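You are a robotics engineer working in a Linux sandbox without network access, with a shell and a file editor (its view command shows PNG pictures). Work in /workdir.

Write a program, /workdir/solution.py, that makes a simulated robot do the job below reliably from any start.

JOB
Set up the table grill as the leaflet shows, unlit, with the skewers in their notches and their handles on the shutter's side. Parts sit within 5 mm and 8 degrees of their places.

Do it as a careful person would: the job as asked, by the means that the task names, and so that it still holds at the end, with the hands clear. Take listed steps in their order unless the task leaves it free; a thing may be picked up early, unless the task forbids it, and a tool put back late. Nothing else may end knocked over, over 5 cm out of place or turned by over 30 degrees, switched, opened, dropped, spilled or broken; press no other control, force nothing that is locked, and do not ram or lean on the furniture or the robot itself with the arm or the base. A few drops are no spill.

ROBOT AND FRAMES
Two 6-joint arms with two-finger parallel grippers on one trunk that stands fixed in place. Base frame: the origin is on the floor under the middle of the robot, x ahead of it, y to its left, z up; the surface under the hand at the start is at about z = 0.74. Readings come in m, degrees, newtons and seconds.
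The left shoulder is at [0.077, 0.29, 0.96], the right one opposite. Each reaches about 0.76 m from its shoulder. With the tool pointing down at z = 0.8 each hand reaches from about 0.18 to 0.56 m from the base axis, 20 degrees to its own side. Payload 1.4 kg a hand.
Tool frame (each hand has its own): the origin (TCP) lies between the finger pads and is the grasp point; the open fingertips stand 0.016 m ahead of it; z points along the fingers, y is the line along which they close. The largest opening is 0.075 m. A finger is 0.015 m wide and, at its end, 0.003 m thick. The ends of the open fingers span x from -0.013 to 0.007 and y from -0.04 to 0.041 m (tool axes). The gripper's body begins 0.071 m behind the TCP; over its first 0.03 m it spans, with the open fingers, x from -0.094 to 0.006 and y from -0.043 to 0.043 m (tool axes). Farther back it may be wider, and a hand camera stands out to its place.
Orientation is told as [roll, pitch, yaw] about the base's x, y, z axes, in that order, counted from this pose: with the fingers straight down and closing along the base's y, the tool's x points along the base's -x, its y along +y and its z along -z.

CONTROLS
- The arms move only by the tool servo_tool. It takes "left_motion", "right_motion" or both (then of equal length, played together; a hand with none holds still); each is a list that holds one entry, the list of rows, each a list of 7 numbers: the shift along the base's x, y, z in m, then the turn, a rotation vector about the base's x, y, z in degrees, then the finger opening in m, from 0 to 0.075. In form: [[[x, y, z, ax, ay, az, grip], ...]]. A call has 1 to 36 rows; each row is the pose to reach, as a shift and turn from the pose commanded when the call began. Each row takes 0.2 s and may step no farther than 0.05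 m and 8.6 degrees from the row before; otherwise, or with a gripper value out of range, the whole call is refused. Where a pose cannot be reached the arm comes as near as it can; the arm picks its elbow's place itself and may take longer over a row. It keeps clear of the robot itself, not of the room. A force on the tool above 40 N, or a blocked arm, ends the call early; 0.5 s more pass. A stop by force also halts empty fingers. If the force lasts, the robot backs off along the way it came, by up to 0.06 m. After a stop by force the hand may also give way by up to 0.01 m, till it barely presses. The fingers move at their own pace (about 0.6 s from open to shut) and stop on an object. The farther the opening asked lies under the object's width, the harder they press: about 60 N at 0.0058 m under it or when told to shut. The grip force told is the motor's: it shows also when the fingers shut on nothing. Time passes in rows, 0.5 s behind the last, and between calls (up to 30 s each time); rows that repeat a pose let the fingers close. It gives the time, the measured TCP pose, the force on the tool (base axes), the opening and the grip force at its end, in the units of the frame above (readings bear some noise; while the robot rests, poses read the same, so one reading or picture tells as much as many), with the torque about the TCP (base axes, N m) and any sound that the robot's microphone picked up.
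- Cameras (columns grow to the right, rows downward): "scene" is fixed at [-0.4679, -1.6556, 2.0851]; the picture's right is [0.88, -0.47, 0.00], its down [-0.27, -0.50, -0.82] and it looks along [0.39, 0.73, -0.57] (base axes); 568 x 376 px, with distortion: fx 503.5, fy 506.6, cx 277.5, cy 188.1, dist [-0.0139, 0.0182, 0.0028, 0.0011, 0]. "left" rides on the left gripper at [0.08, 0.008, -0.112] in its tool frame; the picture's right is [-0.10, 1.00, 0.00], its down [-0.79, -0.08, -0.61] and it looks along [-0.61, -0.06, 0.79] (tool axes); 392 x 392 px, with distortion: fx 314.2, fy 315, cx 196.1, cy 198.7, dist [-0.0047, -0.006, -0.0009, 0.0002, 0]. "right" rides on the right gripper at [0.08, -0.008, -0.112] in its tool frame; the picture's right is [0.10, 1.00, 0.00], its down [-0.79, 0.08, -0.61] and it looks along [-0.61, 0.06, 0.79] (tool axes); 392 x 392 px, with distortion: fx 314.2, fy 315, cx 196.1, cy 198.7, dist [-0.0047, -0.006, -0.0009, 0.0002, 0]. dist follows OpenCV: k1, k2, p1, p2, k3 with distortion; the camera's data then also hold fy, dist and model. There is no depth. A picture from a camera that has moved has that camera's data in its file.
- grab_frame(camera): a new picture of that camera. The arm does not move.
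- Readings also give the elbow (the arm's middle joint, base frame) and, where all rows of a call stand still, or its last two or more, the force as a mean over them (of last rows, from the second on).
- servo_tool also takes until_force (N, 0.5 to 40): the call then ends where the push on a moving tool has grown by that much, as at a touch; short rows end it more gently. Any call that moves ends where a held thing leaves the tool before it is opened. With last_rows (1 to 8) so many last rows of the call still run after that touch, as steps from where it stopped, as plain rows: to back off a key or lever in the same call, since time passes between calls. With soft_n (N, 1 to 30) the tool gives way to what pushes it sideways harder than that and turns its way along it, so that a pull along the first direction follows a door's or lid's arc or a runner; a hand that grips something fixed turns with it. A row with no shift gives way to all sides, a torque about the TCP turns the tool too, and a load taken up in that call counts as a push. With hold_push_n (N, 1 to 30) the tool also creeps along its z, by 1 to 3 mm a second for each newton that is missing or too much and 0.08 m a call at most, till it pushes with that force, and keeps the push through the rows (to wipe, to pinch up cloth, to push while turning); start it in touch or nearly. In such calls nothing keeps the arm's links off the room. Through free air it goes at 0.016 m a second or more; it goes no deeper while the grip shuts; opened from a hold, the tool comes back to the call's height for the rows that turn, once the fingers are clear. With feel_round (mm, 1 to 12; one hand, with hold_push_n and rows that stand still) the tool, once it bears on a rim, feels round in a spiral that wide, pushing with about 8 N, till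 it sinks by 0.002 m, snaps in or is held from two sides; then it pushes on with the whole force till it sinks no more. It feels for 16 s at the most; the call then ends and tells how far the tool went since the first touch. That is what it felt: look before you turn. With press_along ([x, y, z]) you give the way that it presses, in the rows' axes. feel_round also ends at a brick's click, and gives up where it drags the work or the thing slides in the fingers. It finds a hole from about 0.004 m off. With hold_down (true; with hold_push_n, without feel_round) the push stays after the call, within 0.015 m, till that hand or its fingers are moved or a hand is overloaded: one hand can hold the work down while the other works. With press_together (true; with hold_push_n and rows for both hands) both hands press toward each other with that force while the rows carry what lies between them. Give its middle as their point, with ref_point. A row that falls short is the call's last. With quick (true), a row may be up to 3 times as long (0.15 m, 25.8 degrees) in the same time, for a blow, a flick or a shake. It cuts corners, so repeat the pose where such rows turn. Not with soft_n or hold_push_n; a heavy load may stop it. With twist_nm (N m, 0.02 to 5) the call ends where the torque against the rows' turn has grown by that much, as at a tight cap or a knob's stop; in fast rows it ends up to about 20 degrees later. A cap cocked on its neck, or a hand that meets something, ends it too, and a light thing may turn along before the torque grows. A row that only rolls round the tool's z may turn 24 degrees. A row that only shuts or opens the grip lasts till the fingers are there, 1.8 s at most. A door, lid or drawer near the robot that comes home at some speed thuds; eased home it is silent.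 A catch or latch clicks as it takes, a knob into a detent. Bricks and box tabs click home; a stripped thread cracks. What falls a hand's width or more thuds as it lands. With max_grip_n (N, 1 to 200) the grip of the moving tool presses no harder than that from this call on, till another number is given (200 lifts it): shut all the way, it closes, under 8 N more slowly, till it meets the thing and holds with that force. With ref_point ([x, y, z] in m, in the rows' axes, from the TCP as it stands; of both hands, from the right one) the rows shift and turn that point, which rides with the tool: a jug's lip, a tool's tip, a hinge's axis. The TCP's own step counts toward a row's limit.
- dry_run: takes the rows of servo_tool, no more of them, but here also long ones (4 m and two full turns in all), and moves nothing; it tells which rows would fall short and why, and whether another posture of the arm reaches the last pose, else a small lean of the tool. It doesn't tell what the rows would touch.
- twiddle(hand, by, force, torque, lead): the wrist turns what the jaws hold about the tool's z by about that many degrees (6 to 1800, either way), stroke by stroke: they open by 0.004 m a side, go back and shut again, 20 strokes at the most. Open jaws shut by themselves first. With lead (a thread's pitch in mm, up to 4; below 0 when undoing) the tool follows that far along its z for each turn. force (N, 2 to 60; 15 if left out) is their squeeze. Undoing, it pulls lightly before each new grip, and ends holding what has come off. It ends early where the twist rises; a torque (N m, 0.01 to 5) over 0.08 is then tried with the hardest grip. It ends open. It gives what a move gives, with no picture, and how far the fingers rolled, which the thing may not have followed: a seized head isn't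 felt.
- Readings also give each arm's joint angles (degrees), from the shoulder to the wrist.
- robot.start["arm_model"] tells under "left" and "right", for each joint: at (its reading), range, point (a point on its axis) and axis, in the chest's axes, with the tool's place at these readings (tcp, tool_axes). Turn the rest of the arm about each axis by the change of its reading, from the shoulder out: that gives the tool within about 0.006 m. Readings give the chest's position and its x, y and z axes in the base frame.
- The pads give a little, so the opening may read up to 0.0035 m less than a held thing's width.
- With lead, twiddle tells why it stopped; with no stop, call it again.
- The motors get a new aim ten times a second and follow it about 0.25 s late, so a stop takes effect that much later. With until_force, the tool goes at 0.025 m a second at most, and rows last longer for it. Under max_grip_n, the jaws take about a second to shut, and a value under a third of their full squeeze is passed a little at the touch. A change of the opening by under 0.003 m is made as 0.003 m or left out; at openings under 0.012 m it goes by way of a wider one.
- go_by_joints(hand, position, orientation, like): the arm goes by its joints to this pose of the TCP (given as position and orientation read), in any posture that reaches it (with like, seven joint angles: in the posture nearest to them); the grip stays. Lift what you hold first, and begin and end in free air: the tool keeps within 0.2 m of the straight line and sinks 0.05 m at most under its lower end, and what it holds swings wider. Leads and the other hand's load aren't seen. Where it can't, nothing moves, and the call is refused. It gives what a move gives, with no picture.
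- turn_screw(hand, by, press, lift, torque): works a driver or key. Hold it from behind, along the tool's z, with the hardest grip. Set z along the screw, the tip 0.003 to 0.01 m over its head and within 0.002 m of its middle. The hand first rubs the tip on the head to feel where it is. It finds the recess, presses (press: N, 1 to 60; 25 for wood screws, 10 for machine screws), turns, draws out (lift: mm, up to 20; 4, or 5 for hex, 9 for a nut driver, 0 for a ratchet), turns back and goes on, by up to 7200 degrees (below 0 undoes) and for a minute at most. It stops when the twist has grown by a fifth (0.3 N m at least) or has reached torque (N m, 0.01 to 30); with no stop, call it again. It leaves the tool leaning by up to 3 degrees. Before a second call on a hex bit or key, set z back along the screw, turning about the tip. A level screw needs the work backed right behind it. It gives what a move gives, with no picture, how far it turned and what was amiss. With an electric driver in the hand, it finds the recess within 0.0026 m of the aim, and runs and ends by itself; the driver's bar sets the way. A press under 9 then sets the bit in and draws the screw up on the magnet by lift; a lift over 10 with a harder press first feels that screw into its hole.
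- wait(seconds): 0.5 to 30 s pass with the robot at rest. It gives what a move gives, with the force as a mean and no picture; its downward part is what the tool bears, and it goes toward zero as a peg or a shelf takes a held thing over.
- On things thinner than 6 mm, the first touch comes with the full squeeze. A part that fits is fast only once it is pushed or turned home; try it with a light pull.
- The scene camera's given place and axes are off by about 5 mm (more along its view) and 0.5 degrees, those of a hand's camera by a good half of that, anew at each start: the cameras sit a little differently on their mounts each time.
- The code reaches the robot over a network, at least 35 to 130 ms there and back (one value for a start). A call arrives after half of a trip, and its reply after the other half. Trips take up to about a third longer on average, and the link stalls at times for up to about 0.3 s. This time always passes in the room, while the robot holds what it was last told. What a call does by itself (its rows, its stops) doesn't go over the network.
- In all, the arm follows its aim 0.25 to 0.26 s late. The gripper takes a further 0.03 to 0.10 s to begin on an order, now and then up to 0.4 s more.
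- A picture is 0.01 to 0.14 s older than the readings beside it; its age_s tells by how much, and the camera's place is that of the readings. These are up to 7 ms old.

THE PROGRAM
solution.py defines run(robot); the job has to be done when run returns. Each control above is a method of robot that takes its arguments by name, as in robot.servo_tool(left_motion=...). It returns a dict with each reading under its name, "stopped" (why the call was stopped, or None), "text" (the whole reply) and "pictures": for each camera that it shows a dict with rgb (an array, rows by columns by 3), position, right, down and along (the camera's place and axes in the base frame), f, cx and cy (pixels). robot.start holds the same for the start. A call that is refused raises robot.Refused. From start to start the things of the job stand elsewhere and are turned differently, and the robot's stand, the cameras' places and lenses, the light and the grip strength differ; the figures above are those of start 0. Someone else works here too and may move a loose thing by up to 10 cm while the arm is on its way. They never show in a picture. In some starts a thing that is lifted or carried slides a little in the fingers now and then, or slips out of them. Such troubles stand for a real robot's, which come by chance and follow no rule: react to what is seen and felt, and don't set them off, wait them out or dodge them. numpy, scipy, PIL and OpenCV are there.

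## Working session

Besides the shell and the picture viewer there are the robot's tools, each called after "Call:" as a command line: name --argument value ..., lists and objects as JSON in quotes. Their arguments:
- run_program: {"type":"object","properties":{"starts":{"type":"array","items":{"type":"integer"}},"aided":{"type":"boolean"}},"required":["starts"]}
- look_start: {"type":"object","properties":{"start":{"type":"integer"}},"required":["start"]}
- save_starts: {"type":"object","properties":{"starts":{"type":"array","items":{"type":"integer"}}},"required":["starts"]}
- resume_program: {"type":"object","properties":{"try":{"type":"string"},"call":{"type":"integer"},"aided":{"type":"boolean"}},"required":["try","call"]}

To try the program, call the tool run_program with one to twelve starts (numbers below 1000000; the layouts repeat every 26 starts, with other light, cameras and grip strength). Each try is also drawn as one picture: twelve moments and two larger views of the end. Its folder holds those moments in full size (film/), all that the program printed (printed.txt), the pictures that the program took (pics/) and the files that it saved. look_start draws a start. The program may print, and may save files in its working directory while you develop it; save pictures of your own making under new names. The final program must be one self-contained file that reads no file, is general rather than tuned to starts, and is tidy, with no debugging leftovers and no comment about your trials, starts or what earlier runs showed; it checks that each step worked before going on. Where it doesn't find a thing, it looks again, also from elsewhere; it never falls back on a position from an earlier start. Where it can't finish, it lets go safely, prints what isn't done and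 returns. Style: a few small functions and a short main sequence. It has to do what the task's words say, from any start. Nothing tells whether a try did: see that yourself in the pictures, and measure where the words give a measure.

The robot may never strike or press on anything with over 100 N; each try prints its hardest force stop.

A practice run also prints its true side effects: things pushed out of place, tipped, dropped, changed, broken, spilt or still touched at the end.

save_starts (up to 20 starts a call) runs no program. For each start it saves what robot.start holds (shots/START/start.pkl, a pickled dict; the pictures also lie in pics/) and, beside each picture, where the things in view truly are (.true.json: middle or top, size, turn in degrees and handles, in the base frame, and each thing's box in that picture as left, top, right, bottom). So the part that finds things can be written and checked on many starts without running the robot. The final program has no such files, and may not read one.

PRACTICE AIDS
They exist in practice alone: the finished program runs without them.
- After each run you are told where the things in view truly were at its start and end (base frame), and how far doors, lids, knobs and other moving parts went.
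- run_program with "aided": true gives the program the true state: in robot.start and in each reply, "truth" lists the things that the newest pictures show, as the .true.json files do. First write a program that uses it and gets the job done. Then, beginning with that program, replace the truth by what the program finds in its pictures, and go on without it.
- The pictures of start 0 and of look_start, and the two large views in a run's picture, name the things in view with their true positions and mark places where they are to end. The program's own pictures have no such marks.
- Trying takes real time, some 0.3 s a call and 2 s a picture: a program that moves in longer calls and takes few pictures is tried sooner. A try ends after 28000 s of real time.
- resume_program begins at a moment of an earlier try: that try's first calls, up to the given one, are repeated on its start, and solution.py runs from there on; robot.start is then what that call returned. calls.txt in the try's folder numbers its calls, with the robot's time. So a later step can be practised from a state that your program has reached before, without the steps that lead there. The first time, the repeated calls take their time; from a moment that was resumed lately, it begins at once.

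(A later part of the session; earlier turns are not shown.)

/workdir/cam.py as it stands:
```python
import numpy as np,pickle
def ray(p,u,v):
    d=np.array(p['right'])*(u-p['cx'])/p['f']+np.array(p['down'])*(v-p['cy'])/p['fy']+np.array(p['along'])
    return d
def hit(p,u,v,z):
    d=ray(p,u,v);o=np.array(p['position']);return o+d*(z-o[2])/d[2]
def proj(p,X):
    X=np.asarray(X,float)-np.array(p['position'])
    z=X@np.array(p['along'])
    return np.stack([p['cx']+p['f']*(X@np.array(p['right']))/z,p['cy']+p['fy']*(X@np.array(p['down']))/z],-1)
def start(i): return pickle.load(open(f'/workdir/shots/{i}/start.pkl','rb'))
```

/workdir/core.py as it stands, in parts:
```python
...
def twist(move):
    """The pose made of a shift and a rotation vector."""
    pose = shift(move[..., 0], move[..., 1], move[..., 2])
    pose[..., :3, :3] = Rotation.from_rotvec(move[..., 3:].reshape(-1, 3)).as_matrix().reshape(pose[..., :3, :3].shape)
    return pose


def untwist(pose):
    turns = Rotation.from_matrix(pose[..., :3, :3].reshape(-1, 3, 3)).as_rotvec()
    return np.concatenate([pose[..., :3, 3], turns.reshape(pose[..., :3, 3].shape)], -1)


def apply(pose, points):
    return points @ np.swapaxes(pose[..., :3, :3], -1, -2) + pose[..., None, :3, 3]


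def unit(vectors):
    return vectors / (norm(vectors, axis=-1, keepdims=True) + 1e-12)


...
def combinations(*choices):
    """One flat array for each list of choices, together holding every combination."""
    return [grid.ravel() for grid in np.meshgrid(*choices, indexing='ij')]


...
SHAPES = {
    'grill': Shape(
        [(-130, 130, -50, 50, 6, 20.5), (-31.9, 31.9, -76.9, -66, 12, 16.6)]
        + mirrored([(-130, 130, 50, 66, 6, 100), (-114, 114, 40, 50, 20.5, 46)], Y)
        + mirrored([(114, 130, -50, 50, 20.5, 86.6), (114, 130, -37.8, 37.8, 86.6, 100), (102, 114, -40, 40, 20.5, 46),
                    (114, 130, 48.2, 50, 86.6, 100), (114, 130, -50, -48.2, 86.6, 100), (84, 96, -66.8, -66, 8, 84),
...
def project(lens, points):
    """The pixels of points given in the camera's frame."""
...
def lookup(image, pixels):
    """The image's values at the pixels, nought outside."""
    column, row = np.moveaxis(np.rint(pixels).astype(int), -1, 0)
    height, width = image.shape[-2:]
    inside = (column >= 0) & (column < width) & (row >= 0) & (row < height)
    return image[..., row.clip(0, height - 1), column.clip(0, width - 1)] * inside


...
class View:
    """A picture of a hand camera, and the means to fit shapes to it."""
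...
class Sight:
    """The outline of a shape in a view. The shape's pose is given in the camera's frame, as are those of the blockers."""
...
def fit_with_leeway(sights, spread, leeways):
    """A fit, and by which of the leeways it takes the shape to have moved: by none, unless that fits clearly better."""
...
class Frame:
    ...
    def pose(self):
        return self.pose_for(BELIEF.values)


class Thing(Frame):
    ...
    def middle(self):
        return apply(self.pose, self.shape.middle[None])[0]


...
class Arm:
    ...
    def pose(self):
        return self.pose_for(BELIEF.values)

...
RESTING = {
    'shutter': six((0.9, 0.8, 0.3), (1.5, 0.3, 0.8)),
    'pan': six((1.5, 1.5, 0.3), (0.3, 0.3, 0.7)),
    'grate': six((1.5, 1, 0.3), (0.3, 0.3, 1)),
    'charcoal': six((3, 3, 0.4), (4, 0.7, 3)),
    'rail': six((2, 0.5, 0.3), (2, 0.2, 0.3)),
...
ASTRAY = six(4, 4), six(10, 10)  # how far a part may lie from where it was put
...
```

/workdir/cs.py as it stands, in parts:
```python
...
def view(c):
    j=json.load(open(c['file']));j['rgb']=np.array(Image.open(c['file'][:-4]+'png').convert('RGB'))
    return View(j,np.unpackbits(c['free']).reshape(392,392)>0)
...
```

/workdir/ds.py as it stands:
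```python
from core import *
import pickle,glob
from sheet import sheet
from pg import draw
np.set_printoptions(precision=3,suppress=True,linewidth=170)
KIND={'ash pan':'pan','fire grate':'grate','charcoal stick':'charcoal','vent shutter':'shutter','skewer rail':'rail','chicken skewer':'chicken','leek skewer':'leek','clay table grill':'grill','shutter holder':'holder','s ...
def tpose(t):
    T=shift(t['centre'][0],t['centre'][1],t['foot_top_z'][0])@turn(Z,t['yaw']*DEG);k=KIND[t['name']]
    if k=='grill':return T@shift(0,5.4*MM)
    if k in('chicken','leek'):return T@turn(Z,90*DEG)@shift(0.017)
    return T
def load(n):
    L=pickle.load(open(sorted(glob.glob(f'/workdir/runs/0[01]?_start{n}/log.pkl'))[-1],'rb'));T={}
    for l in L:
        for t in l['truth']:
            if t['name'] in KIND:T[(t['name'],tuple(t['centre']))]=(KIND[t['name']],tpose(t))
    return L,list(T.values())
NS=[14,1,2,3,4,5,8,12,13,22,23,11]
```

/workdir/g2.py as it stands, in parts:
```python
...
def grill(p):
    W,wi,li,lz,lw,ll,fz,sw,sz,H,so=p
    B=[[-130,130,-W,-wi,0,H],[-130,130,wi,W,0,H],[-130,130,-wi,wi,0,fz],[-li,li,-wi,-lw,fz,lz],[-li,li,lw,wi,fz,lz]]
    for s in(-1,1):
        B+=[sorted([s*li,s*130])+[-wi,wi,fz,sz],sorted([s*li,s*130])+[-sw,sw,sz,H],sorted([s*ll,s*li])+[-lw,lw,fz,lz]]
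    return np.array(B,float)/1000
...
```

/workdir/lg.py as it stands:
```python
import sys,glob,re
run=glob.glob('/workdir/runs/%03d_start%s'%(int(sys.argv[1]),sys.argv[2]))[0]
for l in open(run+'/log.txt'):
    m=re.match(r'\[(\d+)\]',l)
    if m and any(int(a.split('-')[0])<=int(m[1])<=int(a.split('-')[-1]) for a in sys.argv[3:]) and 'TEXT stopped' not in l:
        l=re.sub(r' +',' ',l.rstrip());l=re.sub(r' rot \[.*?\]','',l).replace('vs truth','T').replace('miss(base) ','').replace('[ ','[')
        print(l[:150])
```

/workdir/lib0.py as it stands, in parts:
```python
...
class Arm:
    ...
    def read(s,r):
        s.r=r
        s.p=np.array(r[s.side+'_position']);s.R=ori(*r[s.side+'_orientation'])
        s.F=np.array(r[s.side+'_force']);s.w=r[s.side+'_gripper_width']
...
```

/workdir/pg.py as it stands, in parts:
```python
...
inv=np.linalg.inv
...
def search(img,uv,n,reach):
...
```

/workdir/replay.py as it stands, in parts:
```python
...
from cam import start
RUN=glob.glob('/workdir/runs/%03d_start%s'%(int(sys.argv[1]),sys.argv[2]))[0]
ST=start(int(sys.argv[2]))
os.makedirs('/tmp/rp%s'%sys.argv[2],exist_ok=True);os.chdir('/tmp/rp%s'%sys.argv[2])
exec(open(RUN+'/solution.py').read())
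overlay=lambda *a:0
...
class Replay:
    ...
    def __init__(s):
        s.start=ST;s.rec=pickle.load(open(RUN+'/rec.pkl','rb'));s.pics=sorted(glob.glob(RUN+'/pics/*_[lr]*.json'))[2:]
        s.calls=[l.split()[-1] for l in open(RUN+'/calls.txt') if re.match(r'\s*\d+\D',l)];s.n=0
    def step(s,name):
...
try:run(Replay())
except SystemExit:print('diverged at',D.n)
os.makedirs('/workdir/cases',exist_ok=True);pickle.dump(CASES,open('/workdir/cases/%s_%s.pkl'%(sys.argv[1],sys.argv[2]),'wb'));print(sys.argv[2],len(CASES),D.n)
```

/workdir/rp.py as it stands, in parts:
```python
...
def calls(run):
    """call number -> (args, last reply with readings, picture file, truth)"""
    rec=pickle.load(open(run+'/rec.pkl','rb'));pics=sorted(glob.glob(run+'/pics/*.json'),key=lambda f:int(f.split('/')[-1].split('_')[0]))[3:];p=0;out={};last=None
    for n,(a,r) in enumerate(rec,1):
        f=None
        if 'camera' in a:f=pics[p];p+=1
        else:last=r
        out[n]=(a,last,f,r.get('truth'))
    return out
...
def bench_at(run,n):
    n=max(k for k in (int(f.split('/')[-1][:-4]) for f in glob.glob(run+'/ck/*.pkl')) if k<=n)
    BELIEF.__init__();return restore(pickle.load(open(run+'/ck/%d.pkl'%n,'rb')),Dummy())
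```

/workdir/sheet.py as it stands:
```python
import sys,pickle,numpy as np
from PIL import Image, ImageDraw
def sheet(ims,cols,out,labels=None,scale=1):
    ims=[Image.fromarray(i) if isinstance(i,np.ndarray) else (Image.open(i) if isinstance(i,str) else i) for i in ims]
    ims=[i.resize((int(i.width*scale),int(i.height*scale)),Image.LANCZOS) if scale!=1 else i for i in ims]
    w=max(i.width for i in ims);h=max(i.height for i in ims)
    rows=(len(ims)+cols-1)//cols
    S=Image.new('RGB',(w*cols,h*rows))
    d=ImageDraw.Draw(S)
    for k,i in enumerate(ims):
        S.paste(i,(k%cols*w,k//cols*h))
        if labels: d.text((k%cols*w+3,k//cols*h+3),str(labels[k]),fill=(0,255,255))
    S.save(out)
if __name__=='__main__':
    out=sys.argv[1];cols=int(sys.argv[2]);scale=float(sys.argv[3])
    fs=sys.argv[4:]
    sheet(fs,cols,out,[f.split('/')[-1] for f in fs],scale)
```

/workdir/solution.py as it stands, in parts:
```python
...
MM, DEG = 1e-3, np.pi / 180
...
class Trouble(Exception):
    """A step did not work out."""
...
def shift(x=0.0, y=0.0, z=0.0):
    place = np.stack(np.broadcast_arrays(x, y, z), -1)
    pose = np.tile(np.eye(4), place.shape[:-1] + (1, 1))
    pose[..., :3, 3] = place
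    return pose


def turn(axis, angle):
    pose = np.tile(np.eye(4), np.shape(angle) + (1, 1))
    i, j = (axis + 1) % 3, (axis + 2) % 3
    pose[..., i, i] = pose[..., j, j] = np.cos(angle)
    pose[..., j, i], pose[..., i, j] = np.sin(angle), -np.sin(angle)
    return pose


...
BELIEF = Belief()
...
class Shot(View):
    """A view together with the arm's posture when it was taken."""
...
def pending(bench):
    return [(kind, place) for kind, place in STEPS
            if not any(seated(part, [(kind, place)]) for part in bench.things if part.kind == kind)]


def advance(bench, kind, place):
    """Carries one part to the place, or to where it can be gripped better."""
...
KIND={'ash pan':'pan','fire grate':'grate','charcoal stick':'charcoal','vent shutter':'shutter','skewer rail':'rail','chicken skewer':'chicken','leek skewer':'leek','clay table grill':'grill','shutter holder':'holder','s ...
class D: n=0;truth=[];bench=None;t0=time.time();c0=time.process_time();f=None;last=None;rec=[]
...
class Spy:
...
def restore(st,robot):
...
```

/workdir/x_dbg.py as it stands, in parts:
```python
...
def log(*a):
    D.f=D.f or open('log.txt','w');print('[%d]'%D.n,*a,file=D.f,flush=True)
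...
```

View /workdir/view/a.png

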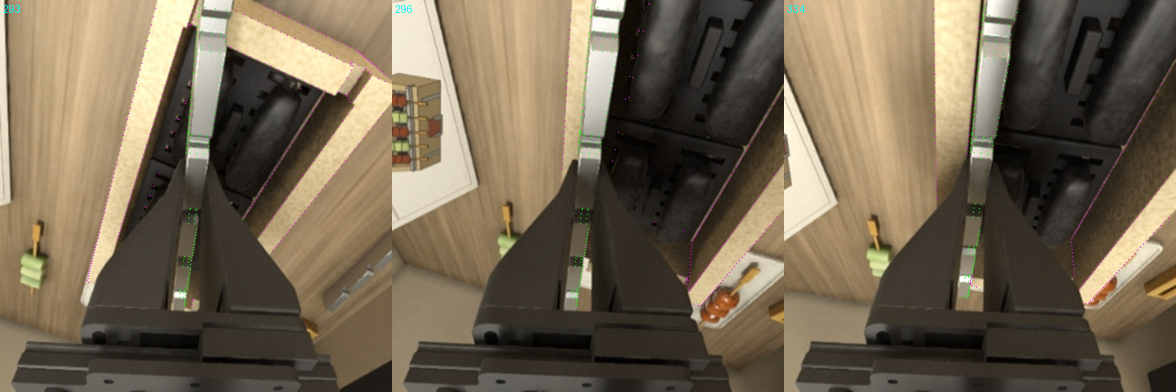

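```bash
cd /workdir; cat > en.py <<'EOF'
import sys,glob,re
import numpy as np
R={}
for d in sorted(glob.glob('runs/%03d_start*'%int(sys.argv[1]))):
    L=open(d+'/log.txt').read().split('\n');kind=None;cur=None
    for l in L:
        m=re.search(r'loc [lr] (shutter|pan|grate|rail) ',l)
        if m:kind=m[1]
        f=lambda s:[float(x) for x in re.findall(r'-?\d+\.?\d*',s)]
        if ' entry ' in l:v=f(l);cur=['%s:%d'%(d.split('start')[1],v[0]),'%+d%+d'%(v[1],v[2])+('' if v[3]==1 else '/%.1f'%v[3])];R.setdefault(kind,[]).append(cur)
        if ' inside ' in l and cur:cur.append('in %.0f %.0f %.0f'%tuple(f(l)[1:4]))
        if ' bottom ' in l and cur:cur.append('bot %.0f %.0f %.0f'%tuple(f(l)[1:4]));cur=None
for k,v in R.items():
    if k in sys.argv[2:]:print(k,' | '.join(' '.join(c) for c in v))
EOF
python en.py 19 shutter pan grate rail
```

```text
shutter 33:46 -1-1 in 4 0 -3 bot -0 0 -4 | 35:51 -1-1 in 2 -1 1 bot 5 -0 3 | 35:62 -1+1 in 3 -1 -0 bot 3 -0 1 | 36:44 +1-1 in -1 -0 -1 bot 1 1 -2 | 41:46 -1-1 in 3 -2 -1 bot 2 -1 -0 | 42:52 -1+1 in 4 -1 -0 bot 1 -0 -2 | 43:43 -1-1 in 3 -0 -1 bot 1 -0 0 | 44:48 -1-1 in 4 -2 -1 bot 1 -1 -0 | 45:46 -1+1 in 4 -0 -1 bot -0 -0 -1 | 46:49 +1+1 in -3 0 -2 bot -1 1 -1 | 47:48 -1-1 in 4 -0 -1 bot -2 -1 -2 | 50:48 -1-1 in 2 -2 0 bot 0 -1 0 | 51:44 -1-1 in 2 -2 -1 bot -0 -1 -1
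pan 33:71 +1+1 in -3 -2 3 bot 0 2 4 | 35:87 -1+1 in 2 -3 -2 bot -0 1 2 | 36:69 +1+1 in -8 -4 3 | 36:79 +1+1 in -2 -4 -2 bot -1 -0 3 | 41:72 -1-1 in 6 3 -1 bot 3 1 -0 | 42:77 +1+1 in -2 -1 -5 bot 1 4 -4 | 43:68 -1-1 in 3 3 3 bot -0 2 4 | 44:73 +1-1/0.6 in -1 3 0 bot 1 1 0 | 45:71 +1+1 in -8 -7 2 | 45:81 +1+1 in -1 -8 -1 bot 2 -4 5 | 46:76 +1-1 in -3 5 -0 bot 0 2 3 | 47:73 -1-1 in 5 5 1 bot 1 0 -0 | 50:73 +1+1 in -4 -2 -4 bot -1 0 2
grate 33:96 +1-1 in 0 5 1 bot -1 2 2 | 33:123 -1-1 in -2 5 1 bot -1 -0 1 | 35:112 +1-1 in -1 4 0 bot 3 1 2 | 35:143 +1-1 in 1 4 2 bot 2 -1 3 | 36:104 -1+1 in -1 -2 -3 bot 0 -0 -0 | 36:131 -1-1 in -2 4 5 bot -2 2 4 | 41:96 -1-1 in -2 5 0 bot 0 2 2 | 41:122 +1-1 in -0 4 -1 bot 0 2 0 | 42:101 -1-1 in -2 2 3 bot 1 -0 2 | 42:127 -1-1 in -1 5 4 bot -2 1 2 | 43:93 +1+1 in 2 -5 -3 bot 4 -2 1 | 43:202 +1-1 in -2 6 2 bot 0 2 3 | 44:98 -1-1 in 0 2 3 bot 0 -0 3 | 44:125 +1-1 in -1 4 3 bot -2 -1 1 | 44:138 +1-1 in 1 4 2 bot 2 1 2 | 45:107 -1+1 in 0 -4 -1 bot 0 -1 1 | 45:134 -1-1 in -2 5 2 bot -2 1 4 | 46:135 -1-1 in -1 4 -1 bot 1 1 1 | 46:161 +1-1 in 0 3 -0 bot -0 1 0 | 47:100 +1-1 in 0 5 0 bot 0 1 -0 | 47:169 -1-1 in -1 5 2 bot -1 2 3 | 50:97 -1-1 in -0 5 1 bot 1 -0 3 | 50:123 +1-1 in -1 4 1 bot -2 2 3
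rail 33:279 -1-1 in 3 5 6 | 33:290 -1-1 in 6 4 4 bot 5 2 6 | 33:301 -1-1 in 4 6 6 | 33:310 +1-1 in 0 3 2 bot -1 1 2 | 33:334 -1-1 in 1 4 1 bot -0 0 -0 | 36:268 +1-1 in 0 5 1 bot -1 1 2 | 36:293 -1-1 in 0 4 1 bot -2 1 0 | 43:338 +1-1 in 3 6 2 bot 3 1 2 | 43:365 +1-1 in 3 4 1 bot 3 1 1 | 43:393 -1+1 | 43:400 -1+1 | 43:408 +1-1 in 1 5 0 bot 3 1 -0 | 45:266 -1-1 in 2 4 2 bot 1 1 3 | 45:291 -1-1 in 2 4 -1 bot 0 0 -0 | 46:293 -1-1 in -1 6 6 | 46:304 -1-1 in -1 6 6 | 46:315 +1-1 in 0 6 7 | 46:325 -1-1 in 1 4 4 bot 2 2 6 | 46:389 +1-1 in -0 5 6 | 46:399 +1-1 in -1 6 6 | 46:409 +1-1 in -1 5 6 | 46:419 +1-1 in -1 5 6 | 47:373 +1-1 in 5 6 4 bot 4 2 5 | 47:385 +1-1 in 0 6 3 bot -1 1 1 | 47:411 -1-1 in 2 4 -2 bot 2 0 -3
```

```bash
cd /workdir; python lg.py 19 33 158-166 260-268 | grep -E "inspect|opened"; python - <<'EOF'
from PIL import Image
import glob
from sheet import sheet
import re
def at(s,n):return Image.open(glob.glob('runs/019_start%d/ov/%03d.jpg'%(s,n))[0])
ims=[];lb=[]
for s,n in((41,142),(41,144),(44,218),(33,165),(33,267),(44,224)):
    try:ims.append(at(s,n).resize((520,520),Image.LANCZOS));lb.append('%d:%d'%(s,n))
    except Exception as e:print(s,n,e)
sheet(ims,3,'view/a.png',lb)
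EOF
```

```text
[160] opened TRUE [1. -0.9 0.2] yaw 0 tilt 0
[165] inspect charcoal 0.86 (-1.5 -3.1 -0.0|1.5 0.3 1.1)
[165] inspected charcoal 0.86/0.89 err [0.5 4.1 -0.2] tilt 0 TRUE [1. -0.9 0.2] yaw 0 tilt 0
[262] opened TRUE [-4. 0.1 0.2] yaw 3 tilt 0
[267] inspect charcoal 0.87 (2.7 0.9 0.0|-0.8 0.1 2.3)
[267] inspected charcoal 0.87/0.91 err [6.8 1. -0.2] tilt 0 TRUE [-4. 0.1 0.2] yaw 3 tilt 0
```

View /workdir/view/a.png

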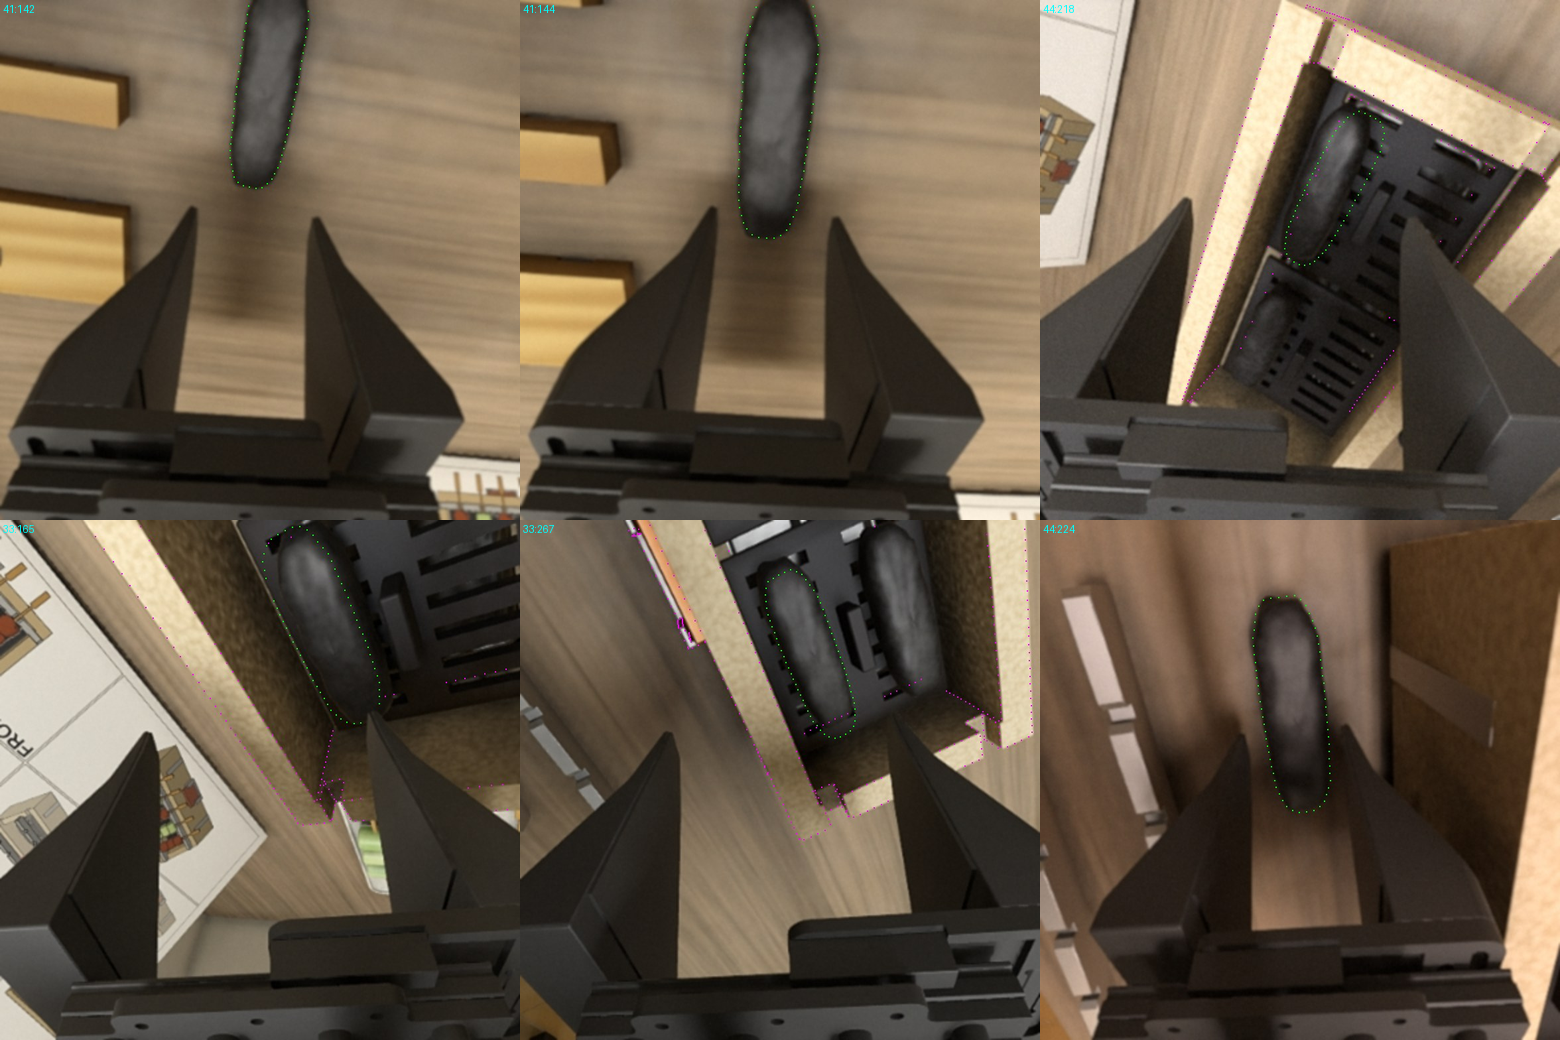

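```bash
cd /workdir; cat > rpl.py <<'EOF'
# replays a run with its own solution.py and dumps every shot: eye in the believed grill frame, truth, what was held
import sys,os,pickle,glob,json,shutil
run=os.path.abspath(glob.glob('/workdir/runs/%03d_start%s'%(int(sys.argv[1]),sys.argv[2]))[0])
import numpy as np
from PIL import Image
rec=pickle.load(open(run+'/rec.pkl','rb'));pics=sorted(glob.glob(run+'/pics/*.json'),key=lambda f:int(f.split('/')[-1].split('_')[0]))
def picture(f):
    j=json.load(open(f));j['rgb']=np.array(Image.open(f[:-4]+'png').convert('RGB'));return j
d='/tmp/rpl_%s'%sys.argv[2];os.makedirs(d,exist_ok=True);os.chdir(d)
G={};exec(open(run+'/solution.py').read(),G);globals().update({k:v for k,v in G.items() if k not in('run',)})
class Robot:
    class Refused(Exception):pass
    def __init__(s):s.n=0;s.p=3
    def __getattr__(s,k):
        def f(**a):
            A,r=rec[s.n];s.n+=1;r=dict(r)
            for q in a:
                if 'motion' in q:
                    assert q in A and np.shape(A[q])==np.shape(a[q]) and np.abs(np.subtract(A[q],a[q])).max()<.3,('diverged',s.n)
            if 'camera' in a:r['pictures']={a['camera']:picture(pics[s.p])};s.p+=1
            return r
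        return f
print(open(run+'/calls.txt').read()[:300])
EOF
head -5 runs/019_start33/calls.txt; ls runs/019_start33/pics | head -8; cat runs/019_start33/pics/000_left.json | head -c 600; cat replay.py | head -30
```

```text
1 2.8 s servo_tool
2 6.8 s servo_tool
3 6.9 s grab_frame
4 10.8 s servo_tool
5 10.8 s grab_frame
000_left.json
000_left.png
000_right.json
000_right.png
000_scene.json
000_scene.png
004_left.json
004_left.png
{"position": [0.1657, 0.4812, 1.1352], "right": [0.0938, 0.9956, 0.0106], "down": [0.7862, -0.0806, 0.6126], "along": [0.6107, -0.0492, -0.7903], "f": 314.2, "cx": 196.1, "cy": 198.7, "fy": 315.0, "dist": [-0.0047, -0.006, -0.0009, 0.0002, 0], "model": "radial", "age_s": 0.05}# replays a run offline and saves every locate() call as a test case
import sys,os,pickle,glob,json,re
import numpy as np
from PIL import Image
sys.path.insert(0,'/workdir')
from cam import start
RUN=glob.glob('/workdir/runs/%03d_start%s'%(int(sys.argv[1]),sys.argv[2]))[0]
ST=start(int(sys.argv[2]))
os.makedirs('/tmp/rp%s'%sys.argv[2],exist_ok=True);os.chdir('/tmp/rp%s'%sys.argv[2])
exec(open(RUN+'/solution.py').read())
overlay=lambda *a:0
checkpoint=lambda *a:0
class Replay:
    class Refused(Exception):pass
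    def __init__(s):
        s.start=ST;s.rec=pickle.load(open(RUN+'/rec.pkl','rb'));s.pics=sorted(glob.glob(RUN+'/pics/*_[lr]*.json'))[2:]
        s.calls=[l.split()[-1] for l in open(RUN+'/calls.txt') if re.match(r'\s*\d+\D',l)];s.n=0
    def step(s,name):
        if s.n>=len(s.calls) or s.calls[s.n]!=name:raise SystemExit
        s.n+=1
    def servo_tool(s,**k):
        s.step('servo_tool');a,s.last=s.rec.pop(0);return s.last
    def wait(s,**k):s.step('wait');return s.last
    def grab_frame(s,camera):
        s.step('grab_frame');s.f=s.pics.pop(0);j=json.load(open(s.f));j['rgb']=np.array(Image.open(s.f[:-4]+'png').convert('RGB'));j['file']=s.f
        return dict(s.last,pictures={camera:j})
CASES=[];_loc=Shot.locate
LOG={}
for l in open(RUN+'/log.txt'):
    m=re.match(r'\[(\d+)\]\s+loc \w (\w+) .*vs truth \[(.*)\]',l)
```

```bash
cd /workdir; cat > rpl.py <<'EOF'
# replays the carries of one kind from a run's checkpoints with its own solution.py and dumps the shots
import sys,os,pickle,glob,json,re
import numpy as np
from PIL import Image
sys.path.insert(0,'/workdir')
from cam import start
ST=start(0)
RUN=glob.glob('/workdir/runs/%03d_start%s'%(int(sys.argv[1]),sys.argv[2]))[0];KINDS=sys.argv[3:];TAG='%s_%s'%tuple(sys.argv[1:3])
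rec=pickle.load(open(RUN+'/rec.pkl','rb'));pics=sorted(glob.glob(RUN+'/pics/*.json'),key=lambda f:int(f.split('/')[-1].split('_')[0]))[3:]
FILE=dict(zip([n for n,(a,r) in enumerate(rec,1) if 'camera' in a],pics))
def picture(f):
    j=json.load(open(f));j['rgb']=np.array(Image.open(f[:-4]+'png').convert('RGB'));return j
os.makedirs('/tmp/rpl'+TAG,exist_ok=True);os.chdir('/tmp/rpl'+TAG)
exec(open(RUN+'/solution.py').read())
overlay=lambda *a:0
class Robot:
    class Refused(Exception):pass
    start=ST
    def __getattr__(s,k):
        def f(**a):
            A,r=rec[D.n];r=dict(r)
            for q in a:
                if 'motion' in q and not(q in A and np.shape(A[q])==np.shape(a[q]) and np.abs(np.subtract(A[q],a[q])).max()<.3):raise Trouble('diverged %d'%D.n)
            if 'camera' in a:r['pictures']={a['camera']:picture(FILE[D.n+1])}
            return r
        return f
OUT={}
_l=Shot.locate
def loc(shot,thing,*a,**k):
    r=_l(shot,thing,*a,**k);b=D.bench;back=inv(b.grill.pose)
    OUT[D.n]=dict(n=D.n,tag=TAG,file=FILE[D.n],free=np.packbits(shot.free),eye=back@shot.eye,tool=back@shot.arm.pose,width=shot.arm.width,held=shot.arm.held and b.things.index(shot.arm.held),
        things=[(t.kind,back@t.pose) for t in b.things],truth=D.truth,G=D.G,stage=sys._getframe(3).f_code.co_name)
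    return r
Shot.locate=loc
for f in sorted(glob.glob(RUN+'/ck/*.pkl'),key=lambda f:int(f.split('/')[-1][:-4])):
    st=pickle.load(open(f,'rb'));BELIEF.__init__();b=restore(st,Spy(Robot()))
    if pending(b)[0][0] in KINDS:
        for a,r in rec[:D.n]:
            for t in r.get('truth',[]):
                if KIND.get(t['name'])=='grill':D.G=shift(*t['centre'])@turn(Z,t['yaw']*DEG)@shift(0,5.45*MM,-.05)
        try:advance(b,*pending(b)[0])
        except Trouble as e:print(TAG,e)
pickle.dump(list(OUT.values()),open('/workdir/cases/shots_%s_%s.pkl'%(KINDS[0],TAG),'wb'));print(TAG,len(OUT))
EOF
export OMP_NUM_THREADS=1; time (echo 33 36 42 43 44 45 46 47 50 | tr ' ' '\n' | xargs -P2 -I{} python rpl.py 19 {} charcoal 2>&1 | tail -30)
```

```text
19_36 27
19_33 29
19_42 the charcoal is not where it was
19_42 no way to handle the charcoal
19_42 9
19_43 27
19_45 25
19_44 no way to handle the charcoal
19_44 20
19_46 25
19_50 no way to handle the charcoal
19_50 22
19_47 stopped in row 5 (right hand): the held thing left the tool; the commanded pose is now the measured one
19_47 34
real	3m49.034s
user	7m27.816s
sys	0m4.272s
```

```bash
cd /workdir; cat > ch.py <<'EOF'
from ds import *
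import json
from PIL import Image,ImageDraw
np.set_printoptions(precision=1,suppress=True,linewidth=170)
def picture(f):
    j=json.load(open(f));j['rgb']=np.array(Image.open(f[:-4]+'png').convert('RGB'));return j
def shots(pat):
    for f in sorted(glob.glob('/workdir/cases/shots_%s.pkl'%pat)):
        for s in pickle.load(open(f,'rb')):
            s['view']=View(picture(s['file']),np.unpackbits(s['free']).reshape(392,392)>0);yield s
def truths(s,kind):
    out=[]
    for t in s['truth']:
        if KIND.get(t['name'])==kind:
            c=apply(inv(s['G']),np.array([t['centre']]))[0];yaw=t['yaw']*DEG-np.arctan2(s['G'][1,0],s['G'][0,0])
            out.append((shift(*c)@turn(Z,yaw)@shift(*-SHAPES[kind].middle),t['tilt']))
    return out
def sight(s,kind,pose,more=()):
    back=inv(s['eye']);bl=[(SHAPES['grill'],back)]+[(SHAPES[k],back@p) for k,p in s['things'] if k!=kind and k!='leaflet']+[(SHAPES[kind],back@p) for p in more]
    return Sight(s['view'],SHAPES[kind],back@pose,bl)
if __name__=='__main__':
    ims=[]
    for s in shots('charcoal_19_*'):
        if s['stage']=='inspect':
            for p,tilt in truths(s,'charcoal'):
                if p[2,3]>.04 and tilt<2:
                    g=sight(s,'charcoal',p)
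                    if len(g.points)<55:continue
                    px=project(s['view'].picture,apply(g.pose,g.points));c=px.mean(0);a,b=project(s['view'].picture,apply(g.pose,np.array([[-.04,0,.0115],[.04,0,.0115]])))
                    u=(b-a)/160;v=np.array([-u[1],u[0]]);M=np.c_[u,v,(a+b)/2-u*110-v*50]
                    im=cv2.warpAffine(s['view'].picture['rgb'],M,(220,100),flags=cv2.WARP_INVERSE_MAP|cv2.INTER_CUBIC)
                    im=Image.fromarray(np.uint8((im*2.6).clip(0,255)));d=ImageDraw.Draw(im);Mi=cv2.invertAffineTransform(M)
                    for x,y in (px@Mi[:,:2].T+Mi[:,2])[::2]:d.point((x,y),fill=(0,255,0))
                    d.text((0,0),'%s %d'%(s['tag'][3:],s['n']),fill=(255,255,0));ims.append(im)
    print(len(ims));ims=ims[::max(1,len(ims)//56)][:56]
    W=Image.new('RGB',(220*7,100*8))
    for i,im in enumerate(ims):W.paste(im,(i%7*220,i//7*100))
    W.save('view/a.png')
EOF
python ch.py
```

```text
53
```

View /workdir/view/a.png

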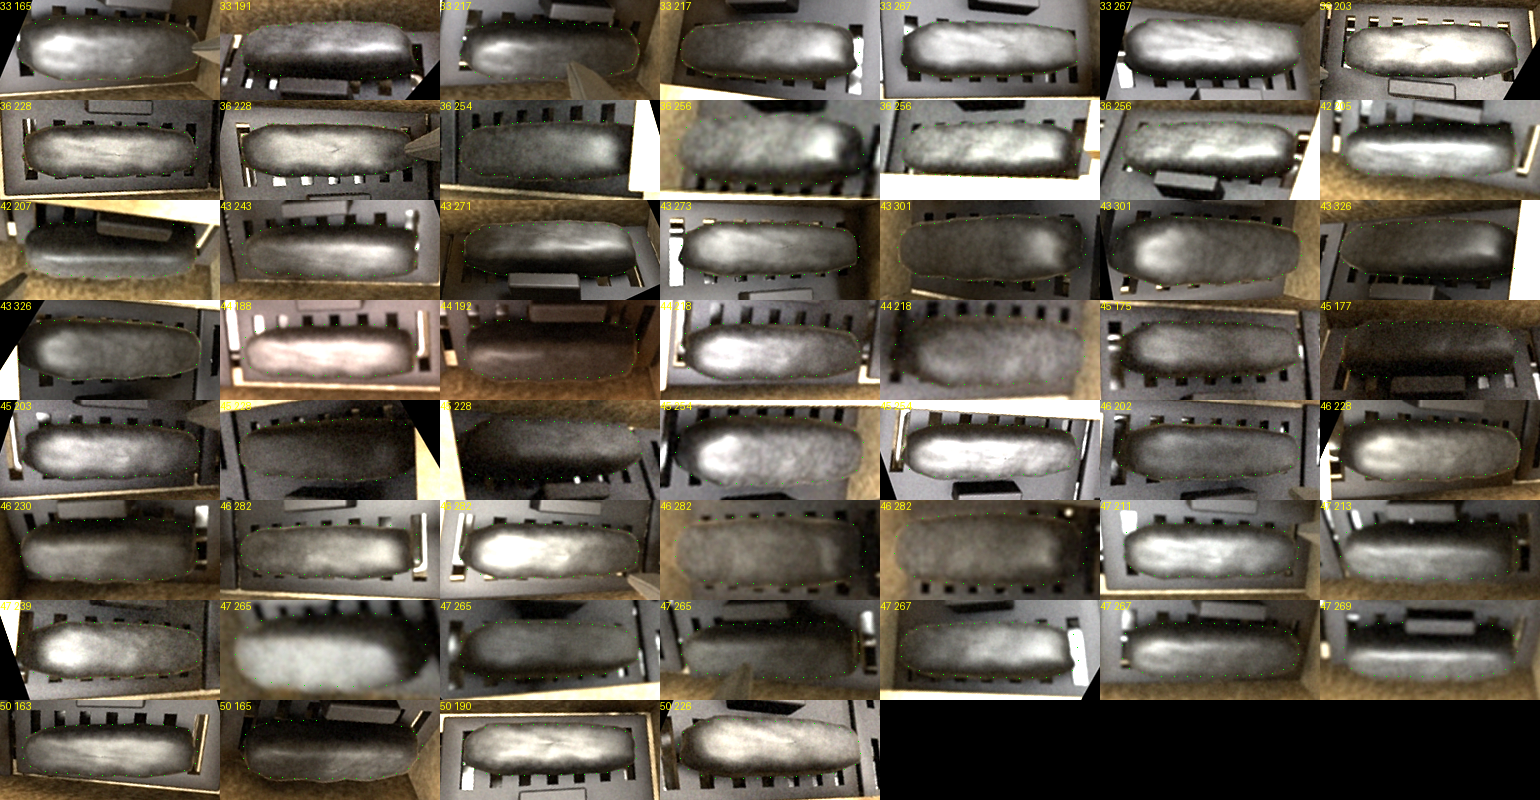

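```bash
cd /workdir; cat > ch2.py <<'EOF'
from ch import *
C=[]
for s in shots('charcoal_19_*'):
    if s['stage']=='inspect':
        T=[p for p,t in truths(s,'charcoal') if p[2,3]>.04 and t<2]
        for p in T:
            place=min((pl for k,pl in [('c',shift(x*MM,y*MM,51.3*MM)) for y in(23.5,-23.5) for x in(-56,56)]),key=lambda q:norm((q-p)[:3,3]))
            g=sight(s,'charcoal',place,[q for q in T if q is not p])
            if len(g.points)>=55:C.append((s,g,place,p))
def report(name,E):
    E=np.array(E);print(name,'rms',np.sqrt((E**2).mean(0)),'mean',E.mean(0),'worst',np.sort(norm(E[:,:2],axis=1))[-6:],'yaw',np.sort(abs(E[:,2]))[-3:])
def error(place,p,move):
    q=place@twist(move);m=SHAPES['charcoal'].middle[None];return np.r_[(apply(q,m)-apply(p,m))[0,:2]*1000,(np.arctan2(q[1,0],q[0,0])-np.arctan2(p[1,0],p[0,0])+np.pi/2)%np.pi/DEG-90]
def profile(g,moves,depths):
    outs=unit(g.swells);pts=g.points[:,None]+outs[:,None]*depths[:,None]
    px=project(g.view.picture,apply(g.pose@twist(moves),pts.reshape(-1,3)))
    return lookup(g.view.tones.mean(-1),px).reshape(len(moves),len(g.points),len(depths))
if __name__=='__main__':
    print(len(C));D=np.arange(-9,6.1,1)*MM;P=[]
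    for s,g,place,p in C:
        q=p@turn(Z,np.pi*(p[0,0]<0));pr=profile(g,untwist(inv(place)@q)[None],D)[0];P.append(pr-pr[:,7:10].mean(1,keepdims=True))
    P=np.vstack(P);np.set_printoptions(precision=2);print(D*1000);print(np.median(P,0));print(np.percentile(P,20,axis=0));print(np.percentile(P,80,axis=0))
    report('A',[error(pl,p,fit_with_leeway([g],np.diag(RESTING['charcoal']**2),ASTRAY)[0]) for s,g,pl,p in C])
    x,y,w=combinations(np.arange(-10,10.1,.5),np.arange(-9,9.1,.5),np.arange(-12,12.1,1.5));M=np.c_[x*MM,y*MM,0*x,0*x,0*x,w*DEG]
    for name,D,f in [('valley',(-5,-1.5,1.5),lambda a,b,c:(a-b).clip(-.6,.6)+(c-b).clip(-.6,.6)),
                   ('out',(-5,-1,1),lambda a,b,c:(c-b).clip(-.5,.5)),
                   ('valley2',(-4,-1.2,1),lambda a,b,c:(a-b).clip(-.4,.4)+(c-b).clip(-.3,.6)),
                   ('valley3',(-3.5,-1.2,1),lambda a,b,c:(a-b).clip(-.3,.3)+abs(c-b).clip(0,.6))]:
        E=[]
        for s,g,pl,p in C:
            pr=profile(g,M,np.array(D)*MM);sc=f(*np.moveaxis(pr,-1,0))@g.votes/g.votes.sum();wt=np.exp((sc-sc.max())/.02);E.append(error(pl,p,wt@M/wt.sum()))
        report(name,E)
EOF
export OMP_NUM_THREADS=1; time python ch2.py
```

```text
55
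[-9. -8. -7. -6. -5. -4. -3. -2. -1.  0.  1.  2.  3.  4.  5.  6.]
[ 1.87  1.7   1.46  1.19  0.89  0.59  0.3   0.08 -0.04 -0.04  0.03  0.18  0.34  0.51  0.61  0.68]
[ 0.73  0.66  0.53  0.37  0.22  0.01 -0.17 -0.28 -0.2  -0.37 -0.73 -0.94 -0.97 -0.87 -0.85 -0.81]
[3.45 3.11 2.71 2.27 1.75 1.27 0.8  0.36 0.09 0.39 1.07 1.57 1.9  2.15 2.43 2.59]
A rms [2.02 2.59 1.96] mean [-0.67  0.75 -0.77] worst [6.27 6.51 6.89 7.45 7.55 7.62] yaw [4.57 4.62 8.23]
valley rms [2.24 2.55 1.95] mean [0.24 1.03 0.23] worst [6.26 6.41 6.62 7.13 7.46 7.88] yaw [4.21 4.45 6.95]
out rms [3.36 4.69 3.47] mean [-0.93 -2.41 -0.91] worst [ 8.75  8.98  9.35 10.   10.02 10.84] yaw [7.23 8.77 9.49]
valley2 rms [2.03 2.46 1.51] mean [-0.01  1.07 -0.15] worst [5.73 6.39 6.44 6.49 6.55 7.56] yaw [3.45 3.57 4.7 ]
valley3 rms [3.51 2.79 2.19] mean [-1.01  2.11 -0.75] worst [6.79 6.82 6.88 7.33 8.01 8.05] yaw [5.08 5.25 5.35]
real	2m32.887s
user	1m57.340s
sys	0m35.381s
```

```bash
cd /workdir; cat > ch3.py <<'EOF'
from ch2 import *
x,y,w=combinations(np.arange(-10,10.1,1),np.arange(-9,9.1,.75),np.arange(-12,12.1,2));M=np.c_[x*MM,y*MM,0*x,0*x,0*x,w*DEG]
R=[]
for s,g,pl,p in C:
    a,b,c=np.moveaxis(profile(g,M,np.array((-4,-1.2,1))*MM),-1,0);sc=((a-b).clip(-.4,.4)+(c-b).clip(-.3,.6))@g.votes/g.votes.sum();wt=np.exp((sc-sc.max())/.02)
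    e=s['eye'][:3,3]-pl[:3,3];f=fit_with_leeway([g],np.diag(RESTING['charcoal']**2),ASTRAY)
    R.append((np.hypot(e[0],e[1])/e[2],'%s:%d view %3.0f %3.0f d%.0f n%d A %s %.2f V %s %.2f'%(s['tag'][3:],s['n'],*np.arctan(e[:2]/e[2])/DEG,norm(e)*100,len(g.points),error(pl,p,f[0]).round().astype(int),f[2],error(pl,p,wt@M/wt.sum()).round().astype(int),sc.max())))
for r in sorted(R):print(r[1].replace('[ ','['))
EOF
export OMP_NUM_THREADS=1; python ch3.py
```

```text
36:228 view  -8  -3 d22 n62 A [-2 -1  0] 1.00 V [-1  0  0] 0.82
36:203 view   1 -10 d20 n68 A [-1  0  0] 0.96 V [-1  0  0] 0.87
36:228 view  -8  10 d22 n66 A [0 -1 -1] 0.92 V [1 -1  0] 0.66
50:190 view  -1 -14 d22 n68 A [-1  0  0] 0.98 V [-1  1  0] 0.78
50:163 view  -6 -14 d21 n68 A [-2  4 -1] 0.91 V [1 1 1] 0.55
47:211 view  11 -13 d22 n66 A [-2  7 -1] 0.91 V [0 1 0] 0.66
44:188 view  -8 -15 d27 n66 A [2  7 -1] 0.91 V [1 2 0] 0.68
43:273 view -18  -4 d23 n65 A [-3  0  1] 0.92 V [1 1 1] 0.73
45:203 view  16 -10 d20 n65 A [0 0 1] 0.94 V [-2  1 -1] 0.60
46:282 view  19   3 d22 n65 A [-2 -1  0] 0.96 V [-4 -1  1] 0.61
33:267 view -18 -10 d23 n66 A [7  1 -1] 0.87 V [0 1 1] 0.77
45:254 view  15 -16 d24 n65 A [0 1 0] 0.91 V [-1  1 -1] 0.65
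46:282 view  19  -9 d22 n65 A [1 -2 -1] 0.86 V [-1  0  0] 0.61
47:267 view  18 -12 d23 n66 A [1 0 0] 0.86 V [-3  1 -1] 0.62
44:218 view  21  -9 d23 n65 A [-2 -4 -4] 0.88 V [-1  1  0] 0.60
45:175 view -21 -11 d24 n64 A [2  7 -1] 0.93 V [-1  1  0] 0.65
43:243 view -11 -22 d21 n66 A [-1  6 -1] 0.89 V [-1  2  1] 0.54
46:202 view -24   4 d21 n64 A [1 -1  0] 0.93 V [2 -1 -1] 0.57
47:265 view -22 -13 d22 n65 A [0 2 5] 0.87 V [1 2 1] 0.54
33:217 view  24 -12 d21 n64 A [0  0 -1] 0.97 V [-2  1 -2] 0.60
47:239 view  27  -0 d21 n63 A [-2  0  0] 0.94 V [-5  1 -2] 0.50
36:256 view  22 -17 d33 n65 A [-3  1 -1] 0.86 V [-2  1 -1] 0.66
33:267 view -18 -22 d24 n60 A [0 -1  0] 0.93 V [0  0 -1] 0.50
50:226 view -25 -12 d20 n64 A [0 1 0] 0.85 V [1 2 0] 0.74
47:267 view  18 -23 d24 n65 A [-3 -2 -4] 0.87 V [-2  0 -1] 0.44
42:205 view  -1 -29 d29 n68 A [-2 -1 -1] 0.83 V [0 0 0] 0.55
46:228 view  27 -14 d20 n63 A [-4  3 -2] 0.85 V [-1 -2  4] 0.52
36:254 view  30   1 d23 n58 A [-2 -5 -1] 0.86 V [-3  0 -2] 0.51
43:326 view  30  -9 d23 n56 A [0  0 -1] 1.00 V [0  1 -1] 0.45
33:165 view  26 -19 d19 n60 A [1 4 0] 0.87 V [0  2 -2] 0.45
47:265 view -22 -25 d23 n59 A [-2 -1  0] 0.83 V [3  2 -2] 0.46
36:256 view  22 -25 d34 n65 A [-2  3 -8] 0.86 V [-1  1 -2] 0.59
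36:172 view -32  -2 d21 n56 A [1 0 0] 1.00 V [1 0 0] 0.77
45:228 view -31 -12 d21 n57 A [0 0 1] 0.95 V [3  1 -1] 0.55
33:217 view  24 -25 d22 n57 A [0 -2 -4] 0.88 V [-1 -2  3] 0.53
47:360 view  29 -18 d23 n59 A [-2 -1 -2] 0.86 V [-3  0  3] 0.46
46:230 view -22 -29 d22 n65 A [-2  0  1] 0.93 V [2 4 1] 0.46
43:326 view  30 -22 d24 n62 A [-1  0 -2] 0.79 V [-3 -1  3] 0.50
47:213 view -19 -31 d25 n64 A [-1  2 -1] 0.90 V [3 2 0] 0.48
43:271 view   3 -37 d19 n57 A [-2  2  0] 0.91 V [-1  7 -3] 0.47
45:177 view  -1 -37 d20 n68 A [-1  2  0] 0.92 V [7 2 0] 0.50
43:301 view  37   7 d22 n59 A [2 1 0] 0.93 V [2  0 -1] 0.43
43:301 view  37  -8 d22 n55 A [1  0 -1] 0.95 V [1  0 -2] 0.58
45:228 view -31 -26 d22 n59 A [0 1 0] 0.86 V [3 3 1] 0.44
45:254 view  37 -16 d29 n59 A [-5  4  1] 0.94 V [1 1 1] 0.45
33:191 view  17 -37 d24 n56 A [1 0 0] 0.87 V [-3  6 -1] 0.49
36:256 view  38 -17 d38 n58 A [2  2 -5] 0.76 V [0  1 -1] 0.44
44:192 view   9 -40 d20 n56 A [-2  2 -1] 0.90 V [-2  6  1] 0.42
46:282 view  42   3 d28 n55 A [-1 -1  1] 0.95 V [2 -1  2] 0.42
46:282 view  42  -9 d28 n56 A [2 -1  0] 0.92 V [4 0 2] 0.53
44:218 view  42  -9 d29 n56 A [1 -1 -1] 0.87 V [1  2 -2] 0.51
50:165 view  28 -41 d20 n55 A [-1  1 -1] 0.95 V [0 7 0] 0.53
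47:269 view   7 -46 d31 n57 A [-2  1 -1] 0.92 V [0  8 -1] 0.45
47:265 view -44 -25 d29 n56 A [-1  1  2] 0.85 V [1 1 0] 0.42
42:207 view  12 -54 d21 n55 A [-1  3 -4] 0.90 V [1 -6 -4] 0.37
```

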